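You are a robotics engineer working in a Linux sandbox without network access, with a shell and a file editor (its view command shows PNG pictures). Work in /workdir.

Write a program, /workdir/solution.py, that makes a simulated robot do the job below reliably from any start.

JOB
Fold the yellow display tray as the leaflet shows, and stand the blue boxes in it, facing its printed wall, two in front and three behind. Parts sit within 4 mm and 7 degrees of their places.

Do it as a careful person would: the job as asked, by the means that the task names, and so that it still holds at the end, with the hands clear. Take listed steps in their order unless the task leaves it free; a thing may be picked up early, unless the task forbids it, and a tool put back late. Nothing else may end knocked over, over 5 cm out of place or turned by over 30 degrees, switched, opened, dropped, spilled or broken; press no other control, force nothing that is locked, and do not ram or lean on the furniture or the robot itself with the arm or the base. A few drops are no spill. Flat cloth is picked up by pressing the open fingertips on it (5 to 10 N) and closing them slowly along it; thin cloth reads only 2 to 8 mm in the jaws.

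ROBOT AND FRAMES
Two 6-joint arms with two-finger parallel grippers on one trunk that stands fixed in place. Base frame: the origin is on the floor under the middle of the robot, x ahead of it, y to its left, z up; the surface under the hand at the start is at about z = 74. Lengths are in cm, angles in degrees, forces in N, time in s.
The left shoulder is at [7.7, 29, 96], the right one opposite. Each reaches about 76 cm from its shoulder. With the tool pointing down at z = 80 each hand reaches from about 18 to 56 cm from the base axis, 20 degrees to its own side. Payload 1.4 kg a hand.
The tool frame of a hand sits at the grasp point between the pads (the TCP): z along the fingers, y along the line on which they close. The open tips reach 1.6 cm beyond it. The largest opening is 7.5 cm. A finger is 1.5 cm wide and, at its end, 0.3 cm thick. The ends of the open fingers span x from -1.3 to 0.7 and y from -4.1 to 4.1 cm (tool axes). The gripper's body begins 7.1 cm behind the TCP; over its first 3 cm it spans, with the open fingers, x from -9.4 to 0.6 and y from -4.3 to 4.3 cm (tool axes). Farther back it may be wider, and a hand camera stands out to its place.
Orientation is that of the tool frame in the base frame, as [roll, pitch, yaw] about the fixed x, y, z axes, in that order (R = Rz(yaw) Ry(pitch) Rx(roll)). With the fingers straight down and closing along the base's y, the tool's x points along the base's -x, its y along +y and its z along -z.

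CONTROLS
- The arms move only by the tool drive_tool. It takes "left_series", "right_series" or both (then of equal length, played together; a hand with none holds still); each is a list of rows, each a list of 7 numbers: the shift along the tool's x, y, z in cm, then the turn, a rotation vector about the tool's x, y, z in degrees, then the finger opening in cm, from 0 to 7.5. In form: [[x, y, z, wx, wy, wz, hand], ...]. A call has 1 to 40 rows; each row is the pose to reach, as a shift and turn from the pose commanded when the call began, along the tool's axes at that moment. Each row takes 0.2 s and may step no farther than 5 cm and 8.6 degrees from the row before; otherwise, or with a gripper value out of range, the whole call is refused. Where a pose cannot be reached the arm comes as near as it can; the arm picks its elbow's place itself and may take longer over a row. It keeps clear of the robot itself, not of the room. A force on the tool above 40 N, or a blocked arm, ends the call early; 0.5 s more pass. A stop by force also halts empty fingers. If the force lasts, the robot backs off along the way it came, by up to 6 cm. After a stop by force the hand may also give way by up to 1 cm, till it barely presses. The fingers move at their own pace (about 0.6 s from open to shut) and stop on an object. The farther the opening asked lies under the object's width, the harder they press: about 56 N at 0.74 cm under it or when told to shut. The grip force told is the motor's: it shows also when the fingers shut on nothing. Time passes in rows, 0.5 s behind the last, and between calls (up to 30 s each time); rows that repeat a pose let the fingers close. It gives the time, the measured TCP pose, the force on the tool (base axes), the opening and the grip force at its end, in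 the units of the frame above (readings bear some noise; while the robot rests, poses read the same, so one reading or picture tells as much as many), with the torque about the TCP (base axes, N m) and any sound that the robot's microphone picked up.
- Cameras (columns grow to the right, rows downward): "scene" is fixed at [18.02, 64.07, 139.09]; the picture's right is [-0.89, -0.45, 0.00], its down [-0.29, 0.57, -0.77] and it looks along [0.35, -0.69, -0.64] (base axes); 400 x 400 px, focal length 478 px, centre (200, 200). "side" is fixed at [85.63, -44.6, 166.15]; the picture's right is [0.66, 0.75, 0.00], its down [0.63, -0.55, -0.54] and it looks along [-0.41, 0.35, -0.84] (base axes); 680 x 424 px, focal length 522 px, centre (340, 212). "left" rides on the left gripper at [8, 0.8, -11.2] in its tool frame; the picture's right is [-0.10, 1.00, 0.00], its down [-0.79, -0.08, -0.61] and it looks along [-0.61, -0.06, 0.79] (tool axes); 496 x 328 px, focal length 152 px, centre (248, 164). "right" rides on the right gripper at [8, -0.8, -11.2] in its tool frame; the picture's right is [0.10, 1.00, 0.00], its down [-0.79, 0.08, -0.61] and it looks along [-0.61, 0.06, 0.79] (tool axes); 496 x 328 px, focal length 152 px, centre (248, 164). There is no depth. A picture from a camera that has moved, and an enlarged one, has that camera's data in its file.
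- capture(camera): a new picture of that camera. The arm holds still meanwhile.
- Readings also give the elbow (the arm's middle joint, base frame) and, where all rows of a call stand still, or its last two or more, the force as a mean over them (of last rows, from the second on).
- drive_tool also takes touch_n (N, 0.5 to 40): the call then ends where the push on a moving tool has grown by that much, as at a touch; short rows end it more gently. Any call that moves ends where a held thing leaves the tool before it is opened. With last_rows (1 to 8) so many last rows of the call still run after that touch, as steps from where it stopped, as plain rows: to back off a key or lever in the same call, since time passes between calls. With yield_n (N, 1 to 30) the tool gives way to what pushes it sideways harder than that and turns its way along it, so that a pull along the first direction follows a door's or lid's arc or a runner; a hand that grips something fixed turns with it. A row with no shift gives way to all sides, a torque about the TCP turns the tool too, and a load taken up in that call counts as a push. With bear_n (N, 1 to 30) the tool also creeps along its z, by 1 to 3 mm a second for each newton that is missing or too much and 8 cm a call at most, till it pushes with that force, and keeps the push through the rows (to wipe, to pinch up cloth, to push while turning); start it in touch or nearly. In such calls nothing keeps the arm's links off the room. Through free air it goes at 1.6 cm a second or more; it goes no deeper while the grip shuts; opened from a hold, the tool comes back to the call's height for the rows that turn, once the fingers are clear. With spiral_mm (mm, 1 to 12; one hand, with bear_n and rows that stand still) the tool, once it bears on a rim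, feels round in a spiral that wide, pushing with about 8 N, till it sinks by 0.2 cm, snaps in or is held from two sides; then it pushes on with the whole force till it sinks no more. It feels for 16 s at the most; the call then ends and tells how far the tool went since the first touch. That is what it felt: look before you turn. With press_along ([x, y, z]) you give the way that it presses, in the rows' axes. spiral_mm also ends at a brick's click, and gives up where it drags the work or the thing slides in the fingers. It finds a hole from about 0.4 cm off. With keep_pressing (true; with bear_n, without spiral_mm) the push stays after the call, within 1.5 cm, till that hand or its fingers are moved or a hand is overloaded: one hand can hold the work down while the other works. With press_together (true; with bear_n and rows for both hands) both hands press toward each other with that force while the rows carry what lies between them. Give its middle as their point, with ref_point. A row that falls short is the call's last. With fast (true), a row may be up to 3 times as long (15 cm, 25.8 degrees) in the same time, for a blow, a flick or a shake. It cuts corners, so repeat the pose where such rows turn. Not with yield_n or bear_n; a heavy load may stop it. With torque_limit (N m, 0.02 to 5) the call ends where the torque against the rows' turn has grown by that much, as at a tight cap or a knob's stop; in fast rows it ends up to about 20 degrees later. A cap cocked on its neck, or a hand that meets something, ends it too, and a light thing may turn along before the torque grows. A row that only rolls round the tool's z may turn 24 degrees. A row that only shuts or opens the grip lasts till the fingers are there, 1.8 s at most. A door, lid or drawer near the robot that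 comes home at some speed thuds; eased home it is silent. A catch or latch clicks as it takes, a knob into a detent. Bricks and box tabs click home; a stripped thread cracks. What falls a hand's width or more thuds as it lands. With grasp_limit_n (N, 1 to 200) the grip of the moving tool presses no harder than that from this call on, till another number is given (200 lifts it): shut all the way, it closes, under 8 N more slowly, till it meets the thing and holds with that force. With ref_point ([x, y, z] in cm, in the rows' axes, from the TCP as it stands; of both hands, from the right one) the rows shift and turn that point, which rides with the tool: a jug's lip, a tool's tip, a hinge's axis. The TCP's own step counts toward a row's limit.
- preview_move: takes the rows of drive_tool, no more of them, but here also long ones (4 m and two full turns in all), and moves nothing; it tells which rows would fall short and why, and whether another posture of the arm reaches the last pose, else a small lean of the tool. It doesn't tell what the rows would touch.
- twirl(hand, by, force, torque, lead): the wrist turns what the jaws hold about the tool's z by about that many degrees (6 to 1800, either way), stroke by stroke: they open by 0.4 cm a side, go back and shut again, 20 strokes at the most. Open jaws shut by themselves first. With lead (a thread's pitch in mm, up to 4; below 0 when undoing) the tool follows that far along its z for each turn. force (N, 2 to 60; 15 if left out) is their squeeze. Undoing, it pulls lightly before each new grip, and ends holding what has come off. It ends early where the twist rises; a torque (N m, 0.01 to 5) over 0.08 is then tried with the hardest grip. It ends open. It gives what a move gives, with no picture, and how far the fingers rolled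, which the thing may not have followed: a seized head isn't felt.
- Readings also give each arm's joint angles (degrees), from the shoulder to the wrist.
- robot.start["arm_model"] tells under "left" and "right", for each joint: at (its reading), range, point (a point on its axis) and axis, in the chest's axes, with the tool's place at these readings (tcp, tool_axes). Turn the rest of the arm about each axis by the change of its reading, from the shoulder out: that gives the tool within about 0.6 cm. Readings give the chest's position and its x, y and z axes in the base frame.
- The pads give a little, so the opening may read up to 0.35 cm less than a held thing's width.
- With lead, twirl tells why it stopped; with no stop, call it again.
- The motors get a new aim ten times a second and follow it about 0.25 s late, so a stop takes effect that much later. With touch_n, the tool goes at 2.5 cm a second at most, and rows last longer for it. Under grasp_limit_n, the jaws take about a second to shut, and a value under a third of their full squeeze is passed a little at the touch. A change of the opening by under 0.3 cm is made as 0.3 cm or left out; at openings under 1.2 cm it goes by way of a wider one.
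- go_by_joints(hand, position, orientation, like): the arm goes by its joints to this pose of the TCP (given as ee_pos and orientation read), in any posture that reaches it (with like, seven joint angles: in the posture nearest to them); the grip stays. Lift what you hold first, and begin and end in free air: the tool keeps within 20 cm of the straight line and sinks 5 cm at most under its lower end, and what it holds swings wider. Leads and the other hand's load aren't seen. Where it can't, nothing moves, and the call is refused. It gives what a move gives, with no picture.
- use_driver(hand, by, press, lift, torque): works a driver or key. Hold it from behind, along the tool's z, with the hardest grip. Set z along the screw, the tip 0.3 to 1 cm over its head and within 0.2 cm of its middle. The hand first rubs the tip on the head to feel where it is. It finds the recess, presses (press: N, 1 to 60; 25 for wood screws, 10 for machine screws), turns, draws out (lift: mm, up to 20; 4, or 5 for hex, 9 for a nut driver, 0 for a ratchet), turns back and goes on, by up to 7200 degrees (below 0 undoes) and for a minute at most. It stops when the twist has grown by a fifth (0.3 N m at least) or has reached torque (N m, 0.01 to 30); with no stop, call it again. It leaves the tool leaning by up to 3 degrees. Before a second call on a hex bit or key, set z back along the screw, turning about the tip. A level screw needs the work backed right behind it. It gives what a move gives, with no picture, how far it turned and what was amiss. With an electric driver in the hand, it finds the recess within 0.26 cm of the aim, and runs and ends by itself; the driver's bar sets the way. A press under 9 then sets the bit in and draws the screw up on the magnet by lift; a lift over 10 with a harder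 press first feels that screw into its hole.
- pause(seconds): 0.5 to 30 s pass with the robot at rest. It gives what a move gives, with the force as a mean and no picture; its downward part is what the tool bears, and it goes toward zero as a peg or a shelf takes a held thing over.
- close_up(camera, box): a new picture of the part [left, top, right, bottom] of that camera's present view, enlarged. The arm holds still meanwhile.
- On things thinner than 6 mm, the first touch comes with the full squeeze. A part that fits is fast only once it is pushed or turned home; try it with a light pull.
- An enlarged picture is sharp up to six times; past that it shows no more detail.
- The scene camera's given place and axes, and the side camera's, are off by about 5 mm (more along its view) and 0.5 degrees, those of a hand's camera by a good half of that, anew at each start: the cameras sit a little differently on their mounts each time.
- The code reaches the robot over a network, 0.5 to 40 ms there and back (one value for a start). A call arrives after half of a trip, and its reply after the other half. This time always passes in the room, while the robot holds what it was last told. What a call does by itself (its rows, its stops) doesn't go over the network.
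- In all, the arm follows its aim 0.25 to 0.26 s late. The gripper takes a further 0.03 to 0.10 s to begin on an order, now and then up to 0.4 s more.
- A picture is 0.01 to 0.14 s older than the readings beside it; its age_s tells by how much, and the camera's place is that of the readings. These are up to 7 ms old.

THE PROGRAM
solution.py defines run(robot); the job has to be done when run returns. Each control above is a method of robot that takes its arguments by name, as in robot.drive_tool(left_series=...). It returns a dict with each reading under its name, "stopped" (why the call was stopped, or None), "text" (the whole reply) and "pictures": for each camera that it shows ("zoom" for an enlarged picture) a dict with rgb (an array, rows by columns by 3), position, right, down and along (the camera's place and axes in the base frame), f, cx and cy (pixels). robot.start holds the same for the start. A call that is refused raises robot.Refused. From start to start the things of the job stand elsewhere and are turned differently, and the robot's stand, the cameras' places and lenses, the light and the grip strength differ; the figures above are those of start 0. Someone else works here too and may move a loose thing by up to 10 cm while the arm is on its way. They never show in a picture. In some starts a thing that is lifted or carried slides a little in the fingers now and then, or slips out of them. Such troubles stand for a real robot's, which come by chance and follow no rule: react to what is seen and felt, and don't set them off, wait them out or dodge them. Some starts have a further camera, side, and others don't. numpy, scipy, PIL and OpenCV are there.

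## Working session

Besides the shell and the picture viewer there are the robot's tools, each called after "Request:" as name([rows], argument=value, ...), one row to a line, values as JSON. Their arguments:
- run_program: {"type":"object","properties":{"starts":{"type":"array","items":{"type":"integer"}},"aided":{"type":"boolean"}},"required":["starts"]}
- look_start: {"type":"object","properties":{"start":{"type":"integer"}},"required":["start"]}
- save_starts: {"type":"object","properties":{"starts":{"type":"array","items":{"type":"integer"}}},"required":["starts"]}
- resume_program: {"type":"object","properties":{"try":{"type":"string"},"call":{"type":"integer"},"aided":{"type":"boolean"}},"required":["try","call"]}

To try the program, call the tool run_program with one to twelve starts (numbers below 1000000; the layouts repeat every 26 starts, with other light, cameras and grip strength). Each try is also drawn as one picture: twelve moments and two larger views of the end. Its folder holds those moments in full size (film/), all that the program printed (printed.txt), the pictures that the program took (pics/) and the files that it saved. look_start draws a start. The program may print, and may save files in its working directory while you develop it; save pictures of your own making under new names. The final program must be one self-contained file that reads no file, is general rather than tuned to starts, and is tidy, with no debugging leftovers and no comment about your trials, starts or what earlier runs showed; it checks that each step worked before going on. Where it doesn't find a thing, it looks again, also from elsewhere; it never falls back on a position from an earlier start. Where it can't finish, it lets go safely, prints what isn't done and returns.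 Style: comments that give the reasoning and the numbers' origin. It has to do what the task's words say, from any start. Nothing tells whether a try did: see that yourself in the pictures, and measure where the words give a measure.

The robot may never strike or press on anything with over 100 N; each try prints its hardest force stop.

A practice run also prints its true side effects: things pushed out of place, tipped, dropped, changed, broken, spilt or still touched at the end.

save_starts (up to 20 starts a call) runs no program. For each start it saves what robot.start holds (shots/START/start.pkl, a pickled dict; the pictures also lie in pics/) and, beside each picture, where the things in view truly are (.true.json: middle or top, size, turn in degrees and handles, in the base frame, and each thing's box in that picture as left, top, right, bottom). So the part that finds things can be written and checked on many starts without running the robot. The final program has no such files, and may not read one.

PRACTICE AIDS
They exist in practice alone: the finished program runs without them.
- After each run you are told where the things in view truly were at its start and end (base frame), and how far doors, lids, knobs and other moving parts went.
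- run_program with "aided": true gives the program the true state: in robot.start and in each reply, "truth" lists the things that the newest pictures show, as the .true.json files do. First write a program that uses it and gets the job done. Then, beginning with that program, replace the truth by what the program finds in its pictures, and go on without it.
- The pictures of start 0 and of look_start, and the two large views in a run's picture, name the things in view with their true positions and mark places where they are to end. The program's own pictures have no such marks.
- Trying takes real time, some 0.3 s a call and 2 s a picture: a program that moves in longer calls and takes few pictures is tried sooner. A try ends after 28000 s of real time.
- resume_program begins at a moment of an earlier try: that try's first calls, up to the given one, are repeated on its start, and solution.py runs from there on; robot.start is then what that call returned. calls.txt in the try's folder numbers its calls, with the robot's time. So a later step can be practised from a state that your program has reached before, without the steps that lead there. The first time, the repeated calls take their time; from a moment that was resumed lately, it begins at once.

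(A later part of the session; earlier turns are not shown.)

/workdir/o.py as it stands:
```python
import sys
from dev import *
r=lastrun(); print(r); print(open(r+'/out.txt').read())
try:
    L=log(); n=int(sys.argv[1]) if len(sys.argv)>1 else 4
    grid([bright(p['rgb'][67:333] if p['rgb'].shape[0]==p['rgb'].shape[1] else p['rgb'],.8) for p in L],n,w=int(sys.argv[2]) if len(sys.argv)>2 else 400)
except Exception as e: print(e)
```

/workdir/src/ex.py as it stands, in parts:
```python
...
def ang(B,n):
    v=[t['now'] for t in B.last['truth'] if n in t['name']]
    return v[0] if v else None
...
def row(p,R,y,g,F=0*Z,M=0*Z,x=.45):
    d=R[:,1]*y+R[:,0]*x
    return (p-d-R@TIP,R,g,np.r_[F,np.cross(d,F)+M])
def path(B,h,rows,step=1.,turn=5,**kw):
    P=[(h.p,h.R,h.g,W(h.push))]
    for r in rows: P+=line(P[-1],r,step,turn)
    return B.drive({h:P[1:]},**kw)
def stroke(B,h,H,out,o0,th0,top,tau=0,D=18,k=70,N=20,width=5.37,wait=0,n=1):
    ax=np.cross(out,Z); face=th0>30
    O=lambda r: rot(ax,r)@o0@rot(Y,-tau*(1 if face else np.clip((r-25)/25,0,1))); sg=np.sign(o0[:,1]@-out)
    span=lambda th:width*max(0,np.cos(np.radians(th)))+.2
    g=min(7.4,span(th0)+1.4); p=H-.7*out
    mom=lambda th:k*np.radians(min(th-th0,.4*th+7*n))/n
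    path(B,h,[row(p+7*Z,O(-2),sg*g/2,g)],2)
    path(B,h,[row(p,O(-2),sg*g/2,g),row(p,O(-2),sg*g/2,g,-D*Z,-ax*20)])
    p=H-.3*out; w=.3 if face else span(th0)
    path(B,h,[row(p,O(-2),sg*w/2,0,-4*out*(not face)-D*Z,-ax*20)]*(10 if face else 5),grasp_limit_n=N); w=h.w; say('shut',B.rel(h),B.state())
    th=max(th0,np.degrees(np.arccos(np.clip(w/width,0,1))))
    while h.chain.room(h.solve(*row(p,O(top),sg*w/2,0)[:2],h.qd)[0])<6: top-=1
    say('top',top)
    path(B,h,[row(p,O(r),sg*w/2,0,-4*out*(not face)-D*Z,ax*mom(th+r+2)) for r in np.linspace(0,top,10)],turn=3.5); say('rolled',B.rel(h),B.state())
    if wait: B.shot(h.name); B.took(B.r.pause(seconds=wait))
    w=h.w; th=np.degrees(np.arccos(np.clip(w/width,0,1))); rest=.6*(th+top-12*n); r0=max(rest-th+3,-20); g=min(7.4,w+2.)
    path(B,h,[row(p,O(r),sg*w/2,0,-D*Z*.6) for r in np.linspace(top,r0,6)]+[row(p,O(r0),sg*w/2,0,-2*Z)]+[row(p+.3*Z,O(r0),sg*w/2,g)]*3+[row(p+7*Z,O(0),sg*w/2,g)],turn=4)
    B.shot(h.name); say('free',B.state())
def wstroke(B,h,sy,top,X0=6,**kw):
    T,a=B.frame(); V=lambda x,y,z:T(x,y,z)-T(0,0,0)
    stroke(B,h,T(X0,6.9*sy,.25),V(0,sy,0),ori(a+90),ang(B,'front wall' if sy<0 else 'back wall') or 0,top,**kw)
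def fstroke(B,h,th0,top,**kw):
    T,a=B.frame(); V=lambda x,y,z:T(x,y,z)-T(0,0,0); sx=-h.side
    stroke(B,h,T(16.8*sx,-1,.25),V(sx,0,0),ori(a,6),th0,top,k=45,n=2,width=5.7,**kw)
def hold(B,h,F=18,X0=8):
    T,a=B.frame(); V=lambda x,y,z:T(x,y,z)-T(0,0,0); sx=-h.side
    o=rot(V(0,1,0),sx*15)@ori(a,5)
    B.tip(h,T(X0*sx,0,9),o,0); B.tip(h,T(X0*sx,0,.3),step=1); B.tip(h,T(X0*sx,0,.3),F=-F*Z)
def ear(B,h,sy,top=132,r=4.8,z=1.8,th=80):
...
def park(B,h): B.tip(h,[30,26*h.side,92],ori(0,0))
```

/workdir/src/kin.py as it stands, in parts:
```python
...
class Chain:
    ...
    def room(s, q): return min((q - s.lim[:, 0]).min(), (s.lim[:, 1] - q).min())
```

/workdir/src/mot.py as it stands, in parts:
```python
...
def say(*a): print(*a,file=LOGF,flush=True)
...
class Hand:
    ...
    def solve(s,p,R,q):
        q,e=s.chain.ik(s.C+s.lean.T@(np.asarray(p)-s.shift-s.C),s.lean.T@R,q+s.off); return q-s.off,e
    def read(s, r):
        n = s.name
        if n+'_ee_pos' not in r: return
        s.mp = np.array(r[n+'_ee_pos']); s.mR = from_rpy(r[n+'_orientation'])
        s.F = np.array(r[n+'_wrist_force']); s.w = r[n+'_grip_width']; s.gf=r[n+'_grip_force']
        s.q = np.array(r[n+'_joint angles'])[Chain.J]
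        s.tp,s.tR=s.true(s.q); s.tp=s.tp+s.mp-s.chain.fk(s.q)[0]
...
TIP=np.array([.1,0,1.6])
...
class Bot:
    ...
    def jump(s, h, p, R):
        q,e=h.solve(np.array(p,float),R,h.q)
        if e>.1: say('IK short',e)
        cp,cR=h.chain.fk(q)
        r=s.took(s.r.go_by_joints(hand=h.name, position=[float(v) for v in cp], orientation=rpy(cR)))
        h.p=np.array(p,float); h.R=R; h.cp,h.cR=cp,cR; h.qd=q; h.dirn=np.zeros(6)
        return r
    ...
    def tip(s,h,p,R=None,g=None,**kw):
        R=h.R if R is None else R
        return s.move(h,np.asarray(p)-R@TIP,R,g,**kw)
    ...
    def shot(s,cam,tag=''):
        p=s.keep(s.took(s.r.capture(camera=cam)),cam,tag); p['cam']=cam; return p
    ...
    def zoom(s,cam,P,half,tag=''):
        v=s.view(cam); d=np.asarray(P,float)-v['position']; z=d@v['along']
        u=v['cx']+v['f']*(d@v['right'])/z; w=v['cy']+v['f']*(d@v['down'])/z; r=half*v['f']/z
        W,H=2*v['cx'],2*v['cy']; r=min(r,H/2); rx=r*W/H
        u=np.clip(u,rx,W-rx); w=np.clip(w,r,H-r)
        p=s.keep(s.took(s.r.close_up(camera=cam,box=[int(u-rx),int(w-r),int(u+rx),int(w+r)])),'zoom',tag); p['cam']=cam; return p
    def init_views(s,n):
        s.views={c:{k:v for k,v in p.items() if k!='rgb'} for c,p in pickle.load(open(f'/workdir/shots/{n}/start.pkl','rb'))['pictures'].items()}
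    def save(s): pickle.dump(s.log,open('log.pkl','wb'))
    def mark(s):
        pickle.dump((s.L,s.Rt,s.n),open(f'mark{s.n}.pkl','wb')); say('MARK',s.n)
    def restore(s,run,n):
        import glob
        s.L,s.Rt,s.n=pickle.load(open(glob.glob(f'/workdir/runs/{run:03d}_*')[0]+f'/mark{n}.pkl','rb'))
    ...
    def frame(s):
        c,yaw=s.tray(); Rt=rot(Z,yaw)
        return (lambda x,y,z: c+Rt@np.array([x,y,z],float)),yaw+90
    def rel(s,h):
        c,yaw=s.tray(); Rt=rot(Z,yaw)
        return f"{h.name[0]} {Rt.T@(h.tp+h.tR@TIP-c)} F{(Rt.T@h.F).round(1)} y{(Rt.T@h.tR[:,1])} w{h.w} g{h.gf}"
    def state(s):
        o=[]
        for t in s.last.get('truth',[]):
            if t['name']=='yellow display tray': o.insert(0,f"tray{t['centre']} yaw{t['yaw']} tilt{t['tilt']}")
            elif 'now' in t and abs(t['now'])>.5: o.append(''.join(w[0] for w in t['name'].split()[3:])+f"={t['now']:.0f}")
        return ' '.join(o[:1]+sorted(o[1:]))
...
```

Request:
resume_program(try="020_start11", call=38, aided=true)

```text
start 11: the program crashed; ended at 124 s after 32 calls; force stops 0; side effects: offer tray right side is still touched; offer tray right inner is still touched; picture: runs/032_start11/film.png
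truly, at the start (base frame, cm): yellow display tray middle [47.2, -6.9, 74.1], turned -91.0 degrees; cistern block box middle [40.4, 20.1, 78.1], turned -107.0 degrees; cistern block box middle [49.7, 25.2, 78.1], turned -81.0 degrees; cistern block box middle [28.3, -24.8, 78.1], turned -69.0 degrees; cistern block box middle [41.0, -40.0, 78.1], turned -106.0 degrees; cistern block box middle [57.0, -37.3, 78.1], turned -111.0 degrees; yellow display tray left front ear middle [38.1, 7.4, 74.1], turned to 0.0 degrees (shut 90.0, open 0.0); yellow display tray left outer wall middle [47.6, 7.1, 74.1], turned to 0.0 degrees (shut 90.0, open 0.0); yellow display tray left wall top middle [47.6, 10.1, 74.1], turned to 0.0 degrees (shut 90.0, open 0.0); yellow display tray front wall middle [37.7, -6.7, 74.1], turned to 0.0 degrees (shut 90.0, open 0.0); yellow display tray left inner wall middle [47.7, 13.0, 74.1], turned to 0.0 degrees (shut 90.0, open 0.0); yellow display tray left back ear middle [57.0, 6.9, 74.1], turned to 0.0 degrees (shut 90.0, open 0.0); yellow display tray back wall middle [56.8, -7.1, 74.1], turned to 0.0 degrees (shut 90.0, open 0.0); yellow display tray right front ear middle [37.5, -20.8, 74.1], turned to 0.0 degrees (shut 90.0, open 0.0); yellow display tray right outer wall middle [46.9, -20.9, 74.1], turned to 0.0 degrees (shut 90.0, open 0.0); yellow display tray right wall top middle [46.8, -23.9, 74.1], turned to 0.0 degrees (shut 90.0, open 0.0)
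truly, at the end (base frame, cm): yellow display tray middle [39.2, -3.6, 74.2], turned -97.0 degrees; cistern block box middle [57.7, 17.1, 78.1], turned -90.0 degrees; cistern block box middle [49.7, 25.2, 78.1], turned -81.0 degrees; cistern block box middle [49.2, -27.2, 75.8], turned -97.0 degrees; cistern block box middle [59.6, -26.9, 78.1], turned -90.0 degrees; cistern block box middle [57.0, -37.3, 78.1], turned -111.0 degrees; yellow display tray right inner wall middle [36.8, -23.4, 74.2], turned to 0.5 degrees (shut 90.0, open 0.0); yellow display tray right wall top middle [37.2, -20.5, 74.1], turned to 0.4 degrees (shut 90.0, open 0.0); yellow display tray right outer wall middle [37.5, -17.5, 74.1], turned to -0.0 degrees (shut 90.0, open 0.0); yellow display tray right front ear middle [28.2, -16.5, 74.2], turned to 0.0 degrees (shut 90.0, open 0.0); yellow display tray right back ear middle [46.9, -18.7, 74.2], turned to 0.0 degrees (shut 90.0, open 0.0); yellow display tray front wall middle [29.7, -2.5, 74.2], turned to 0.0 degrees (shut 90.0, open 0.0); yellow display tray back wall middle [48.7, -4.8, 74.2], turned to 0.0 degrees (shut 90.0, open 0.0); yellow display tray left front ear middle [31.6, 11.5, 74.2], turned to 0.0 degrees (shut 90.0, open 0.0); yellow display tray left inner wall middle [41.6, 16.1, 74.2], turned to 0.0 degrees (shut 90.0, open 0.0); yellow display tray left wall top middle [41.3, 13.2, 74.2], turned to 0.0 degrees (shut 90.0, open 0.0)
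truly, parts that move: yellow display tray left front ear turns from 90 (shut) to 0 (open) degrees: 0 at the start, 0 to 0 on the way, 0 at the end; yellow display tray left outer wall turns from 90 (shut) to 0 (open) degrees: 0 at the start, 0 to 0 on the way, 0 at the end; yellow display tray left wall top turns from 90 (shut) to 0 (open) degrees: 0 at the start, 0 to 0 on the way, 0 at the end; yellow display tray front wall turns from 90 (shut) to 0 (open) degrees: 0 at the start, 0 to 0 on the way, 0 at the end; yellow display tray left inner wall turns from 90 (shut) to 0 (open) degrees: 0 at the start, 0 to 0 on the way, 0 at the end; yellow display tray left back ear turns from 90 (shut) to 0 (open) degrees: 0 at the start, 0 to 0 on the way, 0 at the end; yellow display tray back wall turns from 90 (shut) to 0 (open) degrees: 0 at the start, 0 to 0 on the way, 0 at the end; yellow display tray right front ear turns from 90 (shut) to 0 (open) degrees: 0 at the start, 0 to 0 on the way, 0 at the end
Traceback (most recent call last):
  File "solution.py", line 10, in run
    fstroke(B,R,0,55,N=12); park(B,R); fstroke(B,L,0,55,N=12); park(B,L); B.mark()
    ~~~~~~~^^^^^^^^^^^^^^^
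  File "/workdir/src/ex.py", line 57, in fstroke
    stroke(B,h,T(16.8*sx,-1,.25),V(sx,0,0),ori(a),th0,top,k=45,n=2,width=5.7,**kw)
    ~~~~~~^^^^^^^^^^^^^^^^^^^^^^^^^^^^^^^^^^^^^^^^^^^^^^^^^^^^^^^^^^^^^^^^^^^^^^^^
  File "/workdir/src/ex.py", line 47, in stroke
    path(B,h,[row(p,O(r),sg*w/2,0,-4*out*(not face)-D*Z,ax*mom(th+r+2)) for r in np.linspace(0,top,10)],turn=3.5); say('rolled',B.rel(h),B.state())
    ~~~~^^^^^^^^^^^^^^^^^^^^^^^^^^^^^^^^^^^^^^^^^^^^^^^^^^^^^^^^^^^^^^^^^^^^^^^^^^^^^^^^^^^^^^^^^^^^^^^^^^^^^^^^^
  File "/workdir/src/ex.py", line 35, in path
    return B.drive({h:P[1:]},**kw)
           ~~~~~~~^^^^^^^^^^^^^^^^
  File "/workdir/src/mot.py", line 70, in drive
    if worst>.1: s.save(); raise RuntimeError(f'IK short {h.name} {worst} {q}')
                           ^^^^^^^^^^^^^^^^^^^^^^^^^^^^^^^^^^^^^^^^^^^^^^^^^^^^
RuntimeError: IK short right 0.7150541962195234 [ 30.6   70.44  62.29  91.65 129.5   57.23]
```

```bash
cd /workdir; python3 o.py 4 400 | cut -c1-170
```

```text
/workdir/runs/032_start11
box 5.4 10.7
box 5.4 10.8
box 5.4 11.1
STOP stopped in row 13 (right hand): the held thing left the tool; the commanded pose is now the measured one
TXT stopped in row 13 (right hand): the held thing left the tool; the commanded pose is now the measured one
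MARK 67
shut r [19.28 -0.91  0.07] F[ 4.3  0.3 17.9] y[-1.    0.    0.04] w6.25 g10.6 tray[39.2, -3.6, 74.2] yaw-97.0 tilt0
```

```bash
cd /workdir; python3 - <<'E'
s=open('src/ex.py').read()
s=s.replace("    th=max(th0,np.degrees(np.arccos(np.clip(w/width,0,1))))\n","    th=max(th0,np.degrees(np.arccos(np.clip(w/width,0,1))))\n    while h.chain.room(h.solve(*row(p,O(top),sg*w/2,0)[:2],h.qd)[0])<6: top-=1\n    say('top',top)\n")
s=s.replace("V(sx,0,0),ori(a),th0","V(sx,0,0),ori(a,6),th0")
open('src/ex.py','w').write(s)
E
cat > solution.py <<'E'
import sys; sys.path.insert(0,'/workdir/src')
from ex import *
def run(robot):
    B=Bot(robot); B.init_views(11); B.restore(32,67); L,R=B.L,B.Rt
    fstroke(B,R,0,55,N=12); park(B,R); fstroke(B,L,0,55,N=12); park(B,L); B.mark()
    for sy in(-1,1):
        wstroke(B,R,sy,26,N=14); wstroke(B,R,sy,52,N=22); wstroke(B,R,sy,52,N=40); B.mark()
    B.save()
E
```

```text
(no output)
```

Request:
resume_program(try="032_start11", call=67, aided=true)

```text
start 11: the program crashed; ended at 222 s after 33 calls; force stops 0; side effects: none; picture: runs/033_start11/film.png
truly, at the start (base frame, cm): yellow display tray middle [47.2, -6.9, 74.1], turned -91.0 degrees; cistern block box middle [40.4, 20.1, 78.1], turned -107.0 degrees; cistern block box middle [49.7, 25.2, 78.1], turned -81.0 degrees; cistern block box middle [28.3, -24.8, 78.1], turned -69.0 degrees; cistern block box middle [41.0, -40.0, 78.1], turned -106.0 degrees; cistern block box middle [57.0, -37.3, 78.1], turned -111.0 degrees; yellow display tray left front ear middle [38.1, 7.4, 74.1], turned to 0.0 degrees (shut 90.0, open 0.0); yellow display tray left outer wall middle [47.6, 7.1, 74.1], turned to 0.0 degrees (shut 90.0, open 0.0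); yellow display tray left wall top middle [47.6, 10.1, 74.1], turned to 0.0 degrees (shut 90.0, open 0.0); yellow display tray front wall middle [37.7, -6.7, 74.1], turned to 0.0 degrees (shut 90.0, open 0.0); yellow display tray left inner wall middle [47.7, 13.0, 74.1], turned to 0.0 degrees (shut 90.0, open 0.0); yellow display tray left back ear middle [57.0, 6.9, 74.1], turned to 0.0 degrees (shut 90.0, open 0.0); yellow display tray back wall middle [56.8, -7.1, 74.1], turned to 0.0 degrees (shut 90.0, open 0.0); yellow display tray right front ear middle [37.5, -20.8, 74.1], turned to 0.0 degrees (shut 90.0, open 0.0); yellow display tray right outer wall middle [46.9, -20.9, 74.1], turned to 0.0 degrees (shut 90.0, open 0.0); yellow display tray right wall top middle [46.8, -23.9, 74.1], turned to 0.0 degrees (shut 90.0, open 0.0)
truly, at the end (base frame, cm): yellow display tray middle [41.1, -2.0, 74.2], turned -96.0 degrees; cistern block box middle [57.7, 17.1, 78.1], turned -90.0 degrees; cistern block box middle [50.2, 25.3, 78.1], turned -80.0 degrees; cistern block box middle [51.5, -29.1, 78.1], turned -91.0 degrees; cistern block box middle [59.6, -26.9, 78.1], turned -90.0 degrees; cistern block box middle [57.0, -37.3, 78.1], turned -111.0 degrees; yellow display tray front wall middle [31.6, -1.1, 74.2], turned to -0.0 degrees (shut 90.0, open 0.0); yellow display tray right front ear middle [30.3, -15.1, 74.2], turned to 1.0 degrees (shut 90.0, open 0.0); yellow display tray right outer wall middle [39.7, -16.0, 74.2], turned to 0.0 degrees (shut 90.0, open 0.0); yellow display tray right wall top middle [39.4, -18.9, 74.2], turned to 0.2 degrees (shut 90.0, open 0.0); yellow display tray right inner wall middle [39.1, -21.7, 75.1], turned to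 19.9 degrees (shut 90.0, open 0.0); yellow display tray back wall middle [50.6, -3.0, 74.2], turned to 0.0 degrees (shut 90.0, open 0.0); yellow display tray right back ear middle [49.1, -17.0, 74.2], turned to 0.1 degrees (shut 90.0, open 0.0); yellow display tray left front ear middle [33.2, 12.9, 74.2], turned to 0.2 degrees (shut 90.0, open 0.0); yellow display tray left outer wall middle [42.5, 11.9, 74.2], turned to 0.0 degrees (shut 90.0, open 0.0); yellow display tray left wall top middle [42.8, 14.9, 74.2], turned to -0.0 degrees (shut 90.0, open 0.0)
truly, parts that move: yellow display tray left front ear turns from 90 (shut) to 0 (open) degrees: 0 at the start, 0 to 0.2 on the way, 0.2 at the end; yellow display tray left outer wall turns from 90 (shut) to 0 (open) degrees: 0 at the start, 0 to 0 on the way, 0 at the end; yellow display tray left wall top turns from 90 (shut) to 0 (open) degrees: 0 at the start, 0 to 0.3 on the way, -0 at the end; yellow display tray front wall turns from 90 (shut) to 0 (open) degrees: 0 at the start, -0.1 to 0.1 on the way, -0 at the end; yellow display tray left inner wall turns from 90 (shut) to 0 (open) degrees: 0 at the start, -0.3 to 0.1 on the way, 0.1 at the end; yellow display tray left back ear turns from 90 (shut) to 0 (open) degrees: 0 at the start, 0 to 0.1 on the way, 0.1 at the end; yellow display tray back wall turns from 90 (shut) to 0 (open) degrees: 0 at the start, 0 to 0 on the way, 0 at the end; yellow display tray right front ear turns from 90 (shut) to 0 (open) degrees: 0 at the start, 0 to 1 on the way, 1 at the end
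Traceback (most recent call last):
  File "solution.py", line 7, in run
    wstroke(B,R,sy,26,N=14); wstroke(B,R,sy,52,N=22); wstroke(B,R,sy,52,N=40); B.mark()
    ~~~~~~~^^^^^^^^^^^^^^^^
  File "/workdir/src/ex.py", line 56, in wstroke
    stroke(B,h,T(X0,6.9*sy,.25),V(0,sy,0),ori(a+90),ang(B,'front wall' if sy<0 else 'back wall') or 0,top,**kw)
    ~~~~~~^^^^^^^^^^^^^^^^^^^^^^^^^^^^^^^^^^^^^^^^^^^^^^^^^^^^^^^^^^^^^^^^^^^^^^^^^^^^^^^^^^^^^^^^^^^^^^^^^^^^^
  File "/workdir/src/ex.py", line 42, in stroke
    path(B,h,[row(p+7*Z,O(-2),sg*g/2,g)],2)
    ~~~~^^^^^^^^^^^^^^^^^^^^^^^^^^^^^^^^^^^
  File "/workdir/src/ex.py", line 35, in path
    return B.drive({h:P[1:]},**kw)
           ~~~~~~~^^^^^^^^^^^^^^^^
  File "/workdir/src/mot.py", line 70, in drive
    if worst>.1: s.save(); raise RuntimeError(f'IK short {h.name} {worst} {q}')
                           ^^^^^^^^^^^^^^^^^^^^^^^^^^^^^^^^^^^^^^^^^^^^^^^^^^^^
RuntimeError: IK short right 0.542679189307948 [ 28.78  75.19  20.14  88.68  87.96 -51.43]
```

```bash
cd /workdir; python3 o.py 4 400 | cut -c1-170
```

```text
/workdir/runs/033_start11
shut r [19.29  0.12  0.11] F[ 5.2  0.  19.4] y[-1.    0.03  0.03] w6.33 g9.2 tray[39.2, -3.5, 74.1] yaw-97.0 tilt0
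top 53
rolled r [18.48  0.05  2.21] F[ 9.7 -5.2 19. ] y[-0.6   0.01 -0.8 ] w4.62 g11.9 tray[39.2, -3.2, 74.2] yaw-97.0 tilt0 riw=55 rwt=2
free tray[39.2, -2.7, 74.2] yaw-97.0 tilt0 riw=20
shut l [-19.59  -0.08   0.08] F[-5.9 -1.8 18.5] y[-1.   -0.01 -0.01] w5.4 g14.0 tray[39.3, -2.6, 74.2] yaw-97.0 tilt0 riw=20
top 51
rolled l [-16.68  -0.26   0.05] F[-4.2 -5.  15.2] y[-0.68 -0.05  0.73] w0.0 g0.0 tray[39.3, -2.6, 74.2] yaw-97.0 tilt0 riw=20
free tray[39.2, -2.3, 74.2] yaw-97.0 tilt0 riw=20
MARK 82
shut r [ 5.43 -8.34  0.26] F[ 0.7 -3.  20.1] y[-0.02 -1.    0.  ] w5.22 g4.7 tray[39.3, -2.3, 74.2] yaw-97.0 tilt0 riw=20
top 26
rolled r [ 5.39 -5.94  0.26] F[ 2.6 -5.2 15.5] y[ 0.   -0.91  0.41] w0.0 g2.6 tray[39.2, -2.2, 74.2] yaw-97.0 tilt0 riw=20
free tray[39.1, -2.2, 74.1] yaw-97.0 tilt0 riw=20
shut r [ 5.41 -8.46  0.26] F[ 0.8 -5.5 18.7] y[-0.02 -1.    0.  ] w2.89 g2.2 tray[39.3, -2.1, 74.1] yaw-97.0 tilt0 riw=20
top 35
rolled r [ 5.34 -6.94  0.25] F[ 2.2 -6.9 15.7] y[-0.01 -0.8   0.6 ] w0.0 g0.0 tray[39.2, -2.1, 74.2] yaw-97.0 tilt0 riw=20
free tray[39.6, -2.1, 74.1] yaw-97.0 tilt0 riw=20
shut r [ 5.26 -8.51  0.27] F[ 1.1 -5.  19.2] y[-0.02 -1.    0.  ] w0.0 g7.4 tray[39.8, -2.0, 74.2] yaw-97.0 tilt0 rfe=1 riw=20
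top 33
rolled r [ 5.22 -8.18  0.22] F[-1.8 -5.9 14.5] y[-0.04 -0.77  0.64] w0.0 g1.5 tray[39.8, -2.0, 74.2] yaw-97.0 tilt0 rfe=1 riw=20
free tray[41.1, -2.0, 74.2] yaw-96.0 tilt0 rfe=1 riw=20
MARK 100
```

```bash
cd /workdir
cat >> src/ex.py <<'E'
def trial(B,h,H,out,o0,Din,Dout,N,side=0,width=5.37,g=7.0):
    ax=np.cross(out,Z); O=lambda r: rot(ax,r)@o0; sg=np.sign(o0[:,1]@-out); p=H-.9*out
    def st():
        c=h.tp+h.tR@TIP; y=h.tR[:,1]*sg*h.w/2
        return f"in({(c+y-H)@out:.2f},{(c+y)[2]-74:.2f}) out({(c-y-H)@out:.2f},{(c-y)[2]-74:.2f}) Fz{h.F[2]:.0f} w{h.w} g{h.gf}"
    F=-(Din+Dout)*Z
    path(B,h,[row(p+1.5*Z,O(-2),sg*g/2,g)]*2+[row(p,O(-2),sg*g/2,g),row(p,O(-2),sg*g/2,g,F,-ax*Dout*g)]*1+[row(p,O(-2),sg*g/2,g,F,-ax*Dout*g)],1.5); a=st()
    w=width+.9
    path(B,h,[row(p,O(-2),sg*w/2,0,F-side*out,-ax*Dout*w)]*6,grasp_limit_n=N); say(Din,Dout,N,side,a,'->',st(),B.state())
    path(B,h,[row(p,O(-2),sg*w/2,0),row(p+1*Z,O(-2),sg*w/2,g)])
E
cat > solution.py <<'E'
import sys; sys.path.insert(0,'/workdir/src')
from ex import *
def run(robot):
    B=Bot(robot); B.init_views(11); B.restore(33,82); L,R=B.L,B.Rt
    hold(B,L,X0=9)
    T,a=B.frame(); B.tip(R,T(7,-9,6),ori(a+90),7)
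    for sy in(-1,1):
      for A in ((15,3,12,4),(15,3,12,0),(17,6,12,0),(17,6,9,0),(14,9,12,0),(17,6,16,0)):
        T,a=B.frame(); V=lambda x,y,z:T(x,y,z)-T(0,0,0)
        trial(B,R,T(7,6.9*sy,.25),V(0,sy,0),ori(a+90,4*(sy>0)),*A)
      B.zoom('right',T(7,12.2*sy,0),3)
    B.save()
E
```

```text
(no output)
```

Request:
resume_program(try="033_start11", call=82, aided=true)

```text
start 11: the program crashed; ended at 252 s after 32 calls; force stops 1, the hardest at 40 N; side effects: offer tray is still touched; offer tray back is still touched; picture: runs/034_start11/film.png
truly, at the start (base frame, cm): yellow display tray middle [47.2, -6.9, 74.1], turned -91.0 degrees; cistern block box middle [40.4, 20.1, 78.1], turned -107.0 degrees; cistern block box middle [49.7, 25.2, 78.1], turned -81.0 degrees; cistern block box middle [28.3, -24.8, 78.1], turned -69.0 degrees; cistern block box middle [41.0, -40.0, 78.1], turned -106.0 degrees; cistern block box middle [57.0, -37.3, 78.1], turned -111.0 degrees; yellow display tray left front ear middle [38.1, 7.4, 74.1], turned to 0.0 degrees (shut 90.0, open 0.0); yellow display tray left outer wall middle [47.6, 7.1, 74.1], turned to 0.0 degrees (shut 90.0, open 0.0); yellow display tray left wall top middle [47.6, 10.1, 74.1], turned to 0.0 degrees (shut 90.0, open 0.0); yellow display tray front wall middle [37.7, -6.7, 74.1], turned to 0.0 degrees (shut 90.0, open 0.0); yellow display tray left inner wall middle [47.7, 13.0, 74.1], turned to 0.0 degrees (shut 90.0, open 0.0); yellow display tray left back ear middle [57.0, 6.9, 74.1], turned to 0.0 degrees (shut 90.0, open 0.0); yellow display tray back wall middle [56.8, -7.1, 74.1], turned to 0.0 degrees (shut 90.0, open 0.0); yellow display tray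 right front ear middle [37.5, -20.8, 74.1], turned to 0.0 degrees (shut 90.0, open 0.0); yellow display tray right outer wall middle [46.9, -20.9, 74.1], turned to 0.0 degrees (shut 90.0, open 0.0); yellow display tray right wall top middle [46.8, -23.9, 74.1], turned to 0.0 degrees (shut 90.0, open 0.0)
truly, at the end (base frame, cm): yellow display tray middle [39.0, -2.4, 74.1], turned -97.0 degrees; cistern block box middle [57.7, 17.1, 78.1], turned -90.0 degrees; cistern block box middle [50.2, 25.3, 78.1], turned -80.0 degrees; cistern block box middle [51.5, -29.1, 78.1], turned -91.0 degrees; cistern block box middle [59.6, -26.9, 78.1], turned -90.0 degrees; cistern block box middle [57.0, -37.3, 78.1], turned -111.0 degrees; yellow display tray left outer wall middle [40.8, 11.5, 74.2], turned to 0.2 degrees (shut 90.0, open 0.0); yellow display tray back wall middle [48.5, -3.6, 74.2], turned to 0.2 degrees (shut 90.0, open 0.0); yellow display tray right back ear middle [46.7, -17.6, 74.2], turned to 0.1 degrees (shut 90.0, open 0.0); yellow display tray left wall top middle [41.1, 14.4, 74.2], turned to -0.0 degrees (shut 90.0, open 0.0); yellow display tray left front ear middle [31.4, 12.7, 74.2], turned to 0.1 degrees (shut 90.0, open 0.0); yellow display tray left inner wall middle [41.5, 17.3, 74.2], turned to 0.1 degrees (shut 90.0, open 0.0); yellow display tray left back ear middle [50.1, 10.4, 74.2], turned to 0.1 degrees (shut 90.0, open 0.0); yellow display tray right outer wall middle [37.3, -16.3, 74.2], turned to 0.0 degrees (shut 90.0, open 0.0); yellow display tray front wall middle [29.6, -1.3, 74.2], turned to 0.0 degrees (shut 90.0, open 0.0); yellow display tray right wall top middle [37.0, -19.3, 74.2], turned to 0.2 degrees (shut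 90.0, open 0.0)
truly, parts that move: yellow display tray left front ear turns from 90 (shut) to 0 (open) degrees: 0 at the start, 0 to 0.1 on the way, 0.1 at the end; yellow display tray left outer wall turns from 90 (shut) to 0 (open) degrees: 0 at the start, 0 to 0.2 on the way, 0.2 at the end; yellow display tray left wall top turns from 90 (shut) to 0 (open) degrees: 0 at the start, 0 to 0.3 on the way, -0 at the end; yellow display tray front wall turns from 90 (shut) to 0 (open) degrees: 0 at the start, -0.1 to 0.1 on the way, 0 at the end; yellow display tray left inner wall turns from 90 (shut) to 0 (open) degrees: 0 at the start, -0.3 to 0.1 on the way, 0.1 at the end; yellow display tray left back ear turns from 90 (shut) to 0 (open) degrees: 0 at the start, 0 to 0.1 on the way, 0.1 at the end; yellow display tray back wall turns from 90 (shut) to 0 (open) degrees: 0 at the start, 0 to 1.1 on the way, 0.2 at the end; yellow display tray right front ear turns from 90 (shut) to 0 (open) degrees: 0 at the start, 0 to 0.1 on the way, 0.1 at the end
Traceback (most recent call last):
  File "solution.py", line 10, in run
    trial(B,R,T(7,6.9*sy,.25),V(0,sy,0),ori(a+90,4*(sy>0)),*A)
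    ~~~~~^^^^^^^^^^^^^^^^^^^^^^^^^^^^^^^^^^^^^^^^^^^^^^^^^^^^^
  File "/workdir/src/ex.py", line 90, in trial
    path(B,h,[row(p,O(-2),sg*w/2,0),row(p+1*Z,O(-2),sg*w/2,g)])
    ~~~~^^^^^^^^^^^^^^^^^^^^^^^^^^^^^^^^^^^^^^^^^^^^^^^^^^^^^^^
  File "/workdir/src/ex.py", line 35, in path
    return B.drive({h:P[1:]},**kw)
           ~~~~~~~^^^^^^^^^^^^^^^^
  File "/workdir/src/mot.py", line 89, in drive
    s.save(); raise RuntimeError('short')
              ^^^^^^^^^^^^^^^^^^^^^^^^^^^
RuntimeError: short
```

```bash
cd /workdir; python3 o.py 4 400 | cut -c1-190
```

```text
/workdir/runs/034_start11
15 3 12 4 in(-2.05,0.30) out(4.91,0.26) Fz23 w6.96 g0.1 -> in(-1.19,0.23) out(3.61,0.26) Fz17 w4.81 g5.5 tray[39.2, -2.3, 74.1] yaw-97.0 tilt0
15 3 12 0 in(-2.21,0.35) out(4.71,0.24) Fz23 w6.92 g0.0 -> in(-1.00,0.23) out(3.74,0.26) Fz19 w4.74 g6.2 tray[39.2, -2.3, 74.1] yaw-97.0 tilt0
17 6 12 0 in(-2.03,0.25) out(4.89,0.18) Fz26 w6.92 g0.0 -> in(-1.27,0.20) out(4.13,0.25) Fz24 w5.4 g6.7 tray[39.2, -2.3, 74.1] yaw-97.0 tilt0
17 6 9 0 in(-2.16,0.28) out(4.83,0.19) Fz27 w6.99 g0.0 -> in(-1.52,0.21) out(4.58,0.25) Fz25 w6.1 g6.0 tray[39.2, -2.3, 74.1] yaw-97.0 tilt0
14 9 12 0 in(-2.14,0.33) out(4.74,0.21) Fz26 w6.88 g0.1 -> in(-1.43,0.19) out(4.49,0.23) Fz26 w5.92 g7.4 tray[39.2, -2.3, 74.1] yaw-97.0 tilt0
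17 6 16 0 in(-1.96,0.26) out(4.91,0.20) Fz27 w6.88 g0.1 -> in(-1.08,0.20) out(4.03,0.24) Fz24 w5.11 g6.3 tray[39.2, -2.3, 74.1] yaw-97.0 tilt0
15 3 12 4 in(0.40,0.17) out(7.35,-0.11) Fz20 w6.96 g0.0 -> in(0.47,0.21) out(5.38,-0.08) Fz18 w4.92 g5.7 tray[39.2, -2.4, 74.1] yaw-97.0 tilt0
15 3 12 0 in(0.21,0.19) out(7.13,-0.11) Fz21 w6.92 g0.1 -> in(0.46,0.18) out(5.56,-0.09) Fz17 w5.11 g3.8 tray[39.3, -2.4, 74.1] yaw-96.0 tilt0
17 6 12 0 in(0.01,0.16) out(6.96,-0.16) Fz25 w6.96 g0.0 -> in(0.41,0.16) out(5.99,-0.13) Fz22 w5.59 g5.3 tray[39.3, -2.4, 74.1] yaw-96.0 tilt0 bw=1
STOP stopped in row 1 (left hand): the force on the tool passed its limit at 40 N (the readings are from after the stop); the commanded pose is now the measured one
TXT stops so far: 1, the hardest at 40 N
TXT stopped in row 1 (left hand): the force on the tool passed its limit at 40 N (the readings are from after the stop); the commanded pose is now the measured one
```

```bash
cd /workdir; tail -5 runs/034_start11/calls.txt | cut -c1-400; grep -h "of its own\|joints allow" runs/*/printed.txt runs/*/out.txt | cut -c1-330 | sort | uniq -c | sort -rn | head -5; sed -n '58,68p' runs/032_start11/calls.txt | cut -c1-200; sed -n '58,68p' runs/033_start11/calls.txt | cut -c1-200
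```

```text
110 242.8 s drive_tool
111 246.0 s drive_tool
112 249.8 s drive_tool
113 251.5 s drive_tool
114 252.1 s drive_tool
      4 TXT 7.84 times; it has an f, cx and cy of its own
      1 right joints allow a turn about the tool's z of: [70.0, -110.0]
      1 left joints allow a turn about the tool's z of: [140.0, -100.0]
      1 chest axes: [[1.0, 0.0, 0.0], [0.0, 1.0, 0.0], [0.0, 0.0, 1.0]] dict_keys(['stopped', 'text', 'time', 'left_ee_pos', 'left_orientation', 'left_wrist_force', 'left_wrist_torque', 'left_grip_width', 'left_grip_force', 'left_joint angles', 'left_elbow', 'right_ee_pos', 'right_orientation', 'right_wrist_force', 'right_wrist_torque',
      1 chest axes: [[1.0, 0.0, 0.0002], [0.0, 1.0, 0.0], [-0.0002, 0.0, 1.0]] ['stopped', 'text', 'time', 'left_ee_pos', 'left_orientation', 'left_wrist_force', 'left_wrist_torque', 'left_grip_width', 'left_grip_force', 'left_joint angles', 'left_elbow', 'right_ee_pos', 'right_orientation', 'right_wrist_force', 'right_wrist_torque', 'r
58 101.7 s drive_tool
59 103.2 s drive_tool
60 105.5 s drive_tool
61 106.6 s drive_tool
62 110.9 s drive_tool
63 112.0 s drive_tool
64 113.1 s drive_tool
65 114.6 s drive_tool
66 115.7 s drive_tool
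67 115.7 s capture
68 118.1 s drive_tool
58 101.7 s drive_tool
59 103.2 s drive_tool
60 105.5 s drive_tool
61 106.6 s drive_tool
62 109.8 s drive_tool
63 111.1 s drive_tool
64 112.2 s drive_tool
65 113.5 s drive_tool
66 114.7 s drive_tool
67 114.7 s capture
68 117.0 s drive_tool
```

```bash
cd /workdir
sed -i "s/say(Din,Dout,N,side,a,'->',st(),B.state())/say(Din,Dout,N,side,a,'->',st(),B.L.F,B.L.tp)/" src/ex.py
sed -i 's/    hold(B,L,X0=9)/    B.jump(R,R.p,R.R); hold(B,L,F=15,X0=9); say(L.F,L.tp)/' solution.py
```

```text
(no output)
```

Request:
resume_program(try="033_start11", call=82, aided=true)

```text
start 11: the program ran to its end; ended at 281 s after 43 calls; force stops 0; side effects: offer tray is still touched; picture: runs/035_start11/film.png
truly, at the start (base frame, cm): yellow display tray middle [47.2, -6.9, 74.1], turned -91.0 degrees; cistern block box middle [40.4, 20.1, 78.1], turned -107.0 degrees; cistern block box middle [49.7, 25.2, 78.1], turned -81.0 degrees; cistern block box middle [28.3, -24.8, 78.1], turned -69.0 degrees; cistern block box middle [41.0, -40.0, 78.1], turned -106.0 degrees; cistern block box middle [57.0, -37.3, 78.1], turned -111.0 degrees; yellow display tray left front ear middle [38.1, 7.4, 74.1], turned to 0.0 degrees (shut 90.0, open 0.0); yellow display tray left outer wall middle [47.6, 7.1, 74.1], turned to 0.0 degrees (shut 90.0, open 0.0); yellow display tray left wall top middle [47.6, 10.1, 74.1], turned to 0.0 degrees (shut 90.0, open 0.0); yellow display tray front wall middle [37.7, -6.7, 74.1], turned to 0.0 degrees (shut 90.0, open 0.0); yellow display tray left inner wall middle [47.7, 13.0, 74.1], turned to 0.0 degrees (shut 90.0, open 0.0); yellow display tray left back ear middle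 [57.0, 6.9, 74.1], turned to 0.0 degrees (shut 90.0, open 0.0); yellow display tray back wall middle [56.8, -7.1, 74.1], turned to 0.0 degrees (shut 90.0, open 0.0); yellow display tray right front ear middle [37.5, -20.8, 74.1], turned to 0.0 degrees (shut 90.0, open 0.0); yellow display tray right outer wall middle [46.9, -20.9, 74.1], turned to 0.0 degrees (shut 90.0, open 0.0); yellow display tray right wall top middle [46.8, -23.9, 74.1], turned to 0.0 degrees (shut 90.0, open 0.0)
truly, at the end (base frame, cm): yellow display tray middle [38.6, -2.4, 74.1], turned -99.0 degrees; cistern block box middle [57.7, 17.1, 78.1], turned -90.0 degrees; cistern block box middle [50.2, 25.3, 78.1], turned -80.0 degrees; cistern block box middle [51.5, -29.1, 78.1], turned -91.0 degrees; cistern block box middle [59.6, -26.9, 78.1], turned -90.0 degrees; cistern block box middle [57.0, -37.3, 78.1], turned -111.0 degrees; yellow display tray left outer wall middle [40.9, 11.5, 74.2], turned to 0.2 degrees (shut 90.0, open 0.0); yellow display tray back wall middle [48.0, -3.9, 74.2], turned to 0.9 degrees (shut 90.0, open 0.0); yellow display tray right back ear middle [45.6, -17.8, 74.2], turned to 0.0 degrees (shut 90.0, open 0.0); yellow display tray left wall top middle [41.4, 14.4, 74.2], turned to -0.0 degrees (shut 90.0, open 0.0); yellow display tray left front ear middle [31.6, 13.1, 74.2], turned to 0.1 degrees (shut 90.0, open 0.0); yellow display tray left inner wall middle [41.9, 17.3, 74.2], turned to 0.1 degrees (shut 90.0, open 0.0); yellow display tray left back ear middle [50.2, 10.0, 74.2], turned to 0.1 degrees (shut 90.0, open 0.0); yellow display tray right outer wall middle [36.3, -16.2, 74.2], turned to 0.0 degrees (shut 90.0, open 0.0); yellow display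 tray front wall middle [29.2, -0.8, 74.2], turned to 1.2 degrees (shut 90.0, open 0.0); yellow display tray right wall top middle [35.8, -19.1, 74.2], turned to 0.2 degrees (shut 90.0, open 0.0)
truly, parts that move: yellow display tray left front ear turns from 90 (shut) to 0 (open) degrees: 0 at the start, 0 to 0.1 on the way, 0.1 at the end; yellow display tray left outer wall turns from 90 (shut) to 0 (open) degrees: 0 at the start, 0 to 0.3 on the way, 0.2 at the end; yellow display tray left wall top turns from 90 (shut) to 0 (open) degrees: 0 at the start, 0 to 0 on the way, -0 at the end; yellow display tray front wall turns from 90 (shut) to 0 (open) degrees: 0 at the start, 0 to 1.3 on the way, 1.2 at the end; yellow display tray left inner wall turns from 90 (shut) to 0 (open) degrees: 0 at the start, 0 to 0.1 on the way, 0.1 at the end; yellow display tray left back ear turns from 90 (shut) to 0 (open) degrees: 0 at the start, 0 to 0.1 on the way, 0.1 at the end; yellow display tray back wall turns from 90 (shut) to 0 (open) degrees: 0 at the start, 0 to 1.8 on the way, 0.9 at the end; yellow display tray right front ear turns from 90 (shut) to 0 (open) degrees: 0 at the start, 0 to 0 on the way, 0 at the end
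```

```bash
cd /workdir; python3 o.py 4 400 | cut -c1-190
```

```text
/workdir/runs/035_start11
[-0.4  2.5 17.6] [40.09  7.41 75.56]
15 3 12 4 in(-0.68,0.20) out(6.31,-0.02) Fz21 w6.99 g0.0 -> in(-0.78,0.23) out(5.02,-0.00) Fz18 w5.81 g13.7 [ 0.3  0.7 15.9] [40.11  7.4  75.56]
15 3 12 0 in(-0.72,0.22) out(6.27,0.01) Fz21 w6.99 g0.2 -> in(-0.74,0.20) out(5.21,-0.00) Fz18 w5.96 g13.6 [-0.1  0.1 15.8] [40.11  7.4  75.55]
17 6 12 0 in(-0.71,0.18) out(6.32,-0.02) Fz26 w7.03 g0.2 -> in(-0.73,0.18) out(5.26,-0.01) Fz22 w5.99 g6.5 [-0.2  0.9 16.6] [40.11  7.39 75.56]
17 6 9 0 in(-0.73,0.20) out(6.26,-0.01) Fz26 w6.99 g0.1 -> in(-0.76,0.19) out(5.53,-0.02) Fz23 w6.29 g5.8 [ 0.2  0.9 17.2] [40.1   7.38 75.55]
14 9 12 0 in(-0.79,0.22) out(6.17,-0.00) Fz26 w6.96 g0.0 -> in(-0.78,0.19) out(5.32,-0.02) Fz23 w6.1 g12.9 [-0.7  1.5 15.7] [40.09  7.37 75.55]
17 6 16 0 in(-0.77,0.19) out(6.26,-0.01) Fz26 w7.03 g0.2 -> in(-0.75,0.21) out(5.32,0.01) Fz23 w6.07 g13.4 [ 0.9  1.  18. ] [40.08  7.36 75.55]
15 3 12 4 in(-0.97,0.18) out(5.99,-0.10) Fz20 w6.96 g0.0 -> in(-1.22,0.24) out(5.10,-0.04) Fz17 w6.33 g13.6 [ 0.5  1.2 17. ] [40.09  7.36 75.55]
15 3 12 0 in(-1.04,0.21) out(5.99,-0.07) Fz20 w7.03 g0.1 -> in(-1.14,0.24) out(5.33,0.02) Fz17 w6.47 g10.5 [ 0.4  1.4 16.9] [40.07  7.36 75.55]
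17 6 12 0 in(-0.99,0.14) out(5.96,-0.15) Fz25 w6.96 g0.0 -> in(-1.04,0.20) out(5.21,-0.07) Fz22 w6.25 g14.3 [ 0.2  1.3 16.6] [40.05  7.37 75.55]
17 6 9 0 in(-1.03,0.15) out(5.99,-0.14) Fz24 w7.03 g0.0 -> in(-1.08,0.21) out(5.28,-0.07) Fz21 w6.36 g10.5 [ 0.1  1.4 15.9] [40.03  7.37 75.55]
14 9 12 0 in(-0.99,0.17) out(5.97,-0.15) Fz25 w6.96 g0.1 -> in(-0.97,0.18) out(5.25,-0.09) Fz22 w6.22 g8.9 [ 0.6  0.6 16.9] [40.05  7.35 75.54]
17 6 16 0 in(-1.18,0.15) out(5.78,-0.16) Fz25 w6.96 g0.1 -> in(-1.14,0.20) out(5.26,-0.05) Fz21 w6.4 g14.5 [ 0.9  0.2 17.1] [40.05  7.34 75.54]
```

```bash
cd /workdir
python3 - <<'E'
s=open('src/ex.py').read()
a=s.index('def stroke('); b=s.index('def hold(')
s=s[:a]+'''def stroke(B,h,H,out,o0,th0,top,D=20,k=55,N=20,width=5.37,n=1):
    ax=np.cross(out,Z); face=th0>30
    O=lambda r: rot(ax,r)@o0; sg=np.sign(o0[:,1]@-out)
    span=lambda th:width*max(0,np.cos(np.radians(th)))
    g=min(7.4,span(th0)+1.7); p=H-.9*out; Do=4*(th0<4)
    path(B,h,[row(p+(2+width*np.sin(np.radians(th0)))*Z,O(-2),sg*g/2,g)],2)
    path(B,h,[row(p,O(-2),sg*g/2,g),row(p,O(-2),sg*g/2,g,-(D+Do)*Z,-ax*Do*g)])
    if face: p=H-.3*out
    w=.3 if face else span(th0)+.9
    path(B,h,[row(p,O(-2),sg*w/2,0,-(D+Do)*Z-out*max(0,N-16)*.5*(not face),-ax*Do*w)]*(10 if face else 6),grasp_limit_n=N); w=h.w; say('shut',B.rel(h),B.state())
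    th=max(th0,np.degrees(np.arccos(np.clip(w/width,0,1))))
    while h.chain.room(h.solve(*row(p,O(top),sg*w/2,0)[:2],h.qd)[0])<6: top-=1
    path(B,h,[row(p,O(r),sg*w/2,0,-out*3*(not face)-D*Z,ax*k*np.radians(min(th+r+2-th0,.4*(th+r)+7*n))/n) for r in np.linspace(0,top,8)],turn=4); say('rolled',top,B.rel(h),B.state())
    w=h.w; th=np.degrees(np.arccos(np.clip(w/width,0,1))); rest=.6*(th+top-12*n); r0=np.clip(rest-th+3,-20,top); g=min(7.4,w+2.)
    path(B,h,[row(p,O(r),sg*w/2,0,-D*Z*.6) for r in np.linspace(top,r0,6)]+[row(p,O(r0),sg*w/2,0,-2*Z)]+[row(p+.3*Z,O(r0),sg*w/2,g)]*3+[row(p+7*Z,O(0),sg*w/2,g)],turn=5)
    B.shot(h.name); say('free',B.state())
def wstroke(B,h,sy,top,X0=7,**kw):
    T,a=B.frame(); V=lambda x,y,z:T(x,y,z)-T(0,0,0)
    stroke(B,h,T(X0,6.9*sy,.25),V(0,sy,0),ori(a+90,6),ang(B,'front wall' if sy<0 else 'back wall') or 0,top,**kw)
def fstroke(B,h,th0,top,**kw):
    T,a=B.frame(); V=lambda x,y,z:T(x,y,z)-T(0,0,0); sx=-h.side
    stroke(B,h,T(16.9*sx,0,.25),V(sx,0,0),ori(a,6),th0,top,k=35,width=5.6,**kw)
'''+s[b:]
open('src/ex.py','w').write(s)
E
cat > solution.py <<'E'
import sys; sys.path.insert(0,'/workdir/src')
from ex import *
def run(robot):
    B=Bot(robot); B.init_views(11); B.restore(33,82); L,R=B.L,B.Rt
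    B.jump(R,R.p,R.R); fstroke(B,L,0,55,N=11); hold(B,L,F=17,X0=9)
    T,a=B.frame(); B.tip(R,T(7,-9,9),ori(a+90),7)
    for sy in(-1,1):
        wstroke(B,R,sy,28,N=12); wstroke(B,R,sy,52,N=22); wstroke(B,R,sy,58,N=40); B.mark()
    ear(B,R,-1); ear(B,R,1,th=88); B.mark()
    B.save()
E
```

```text
(no output)
```

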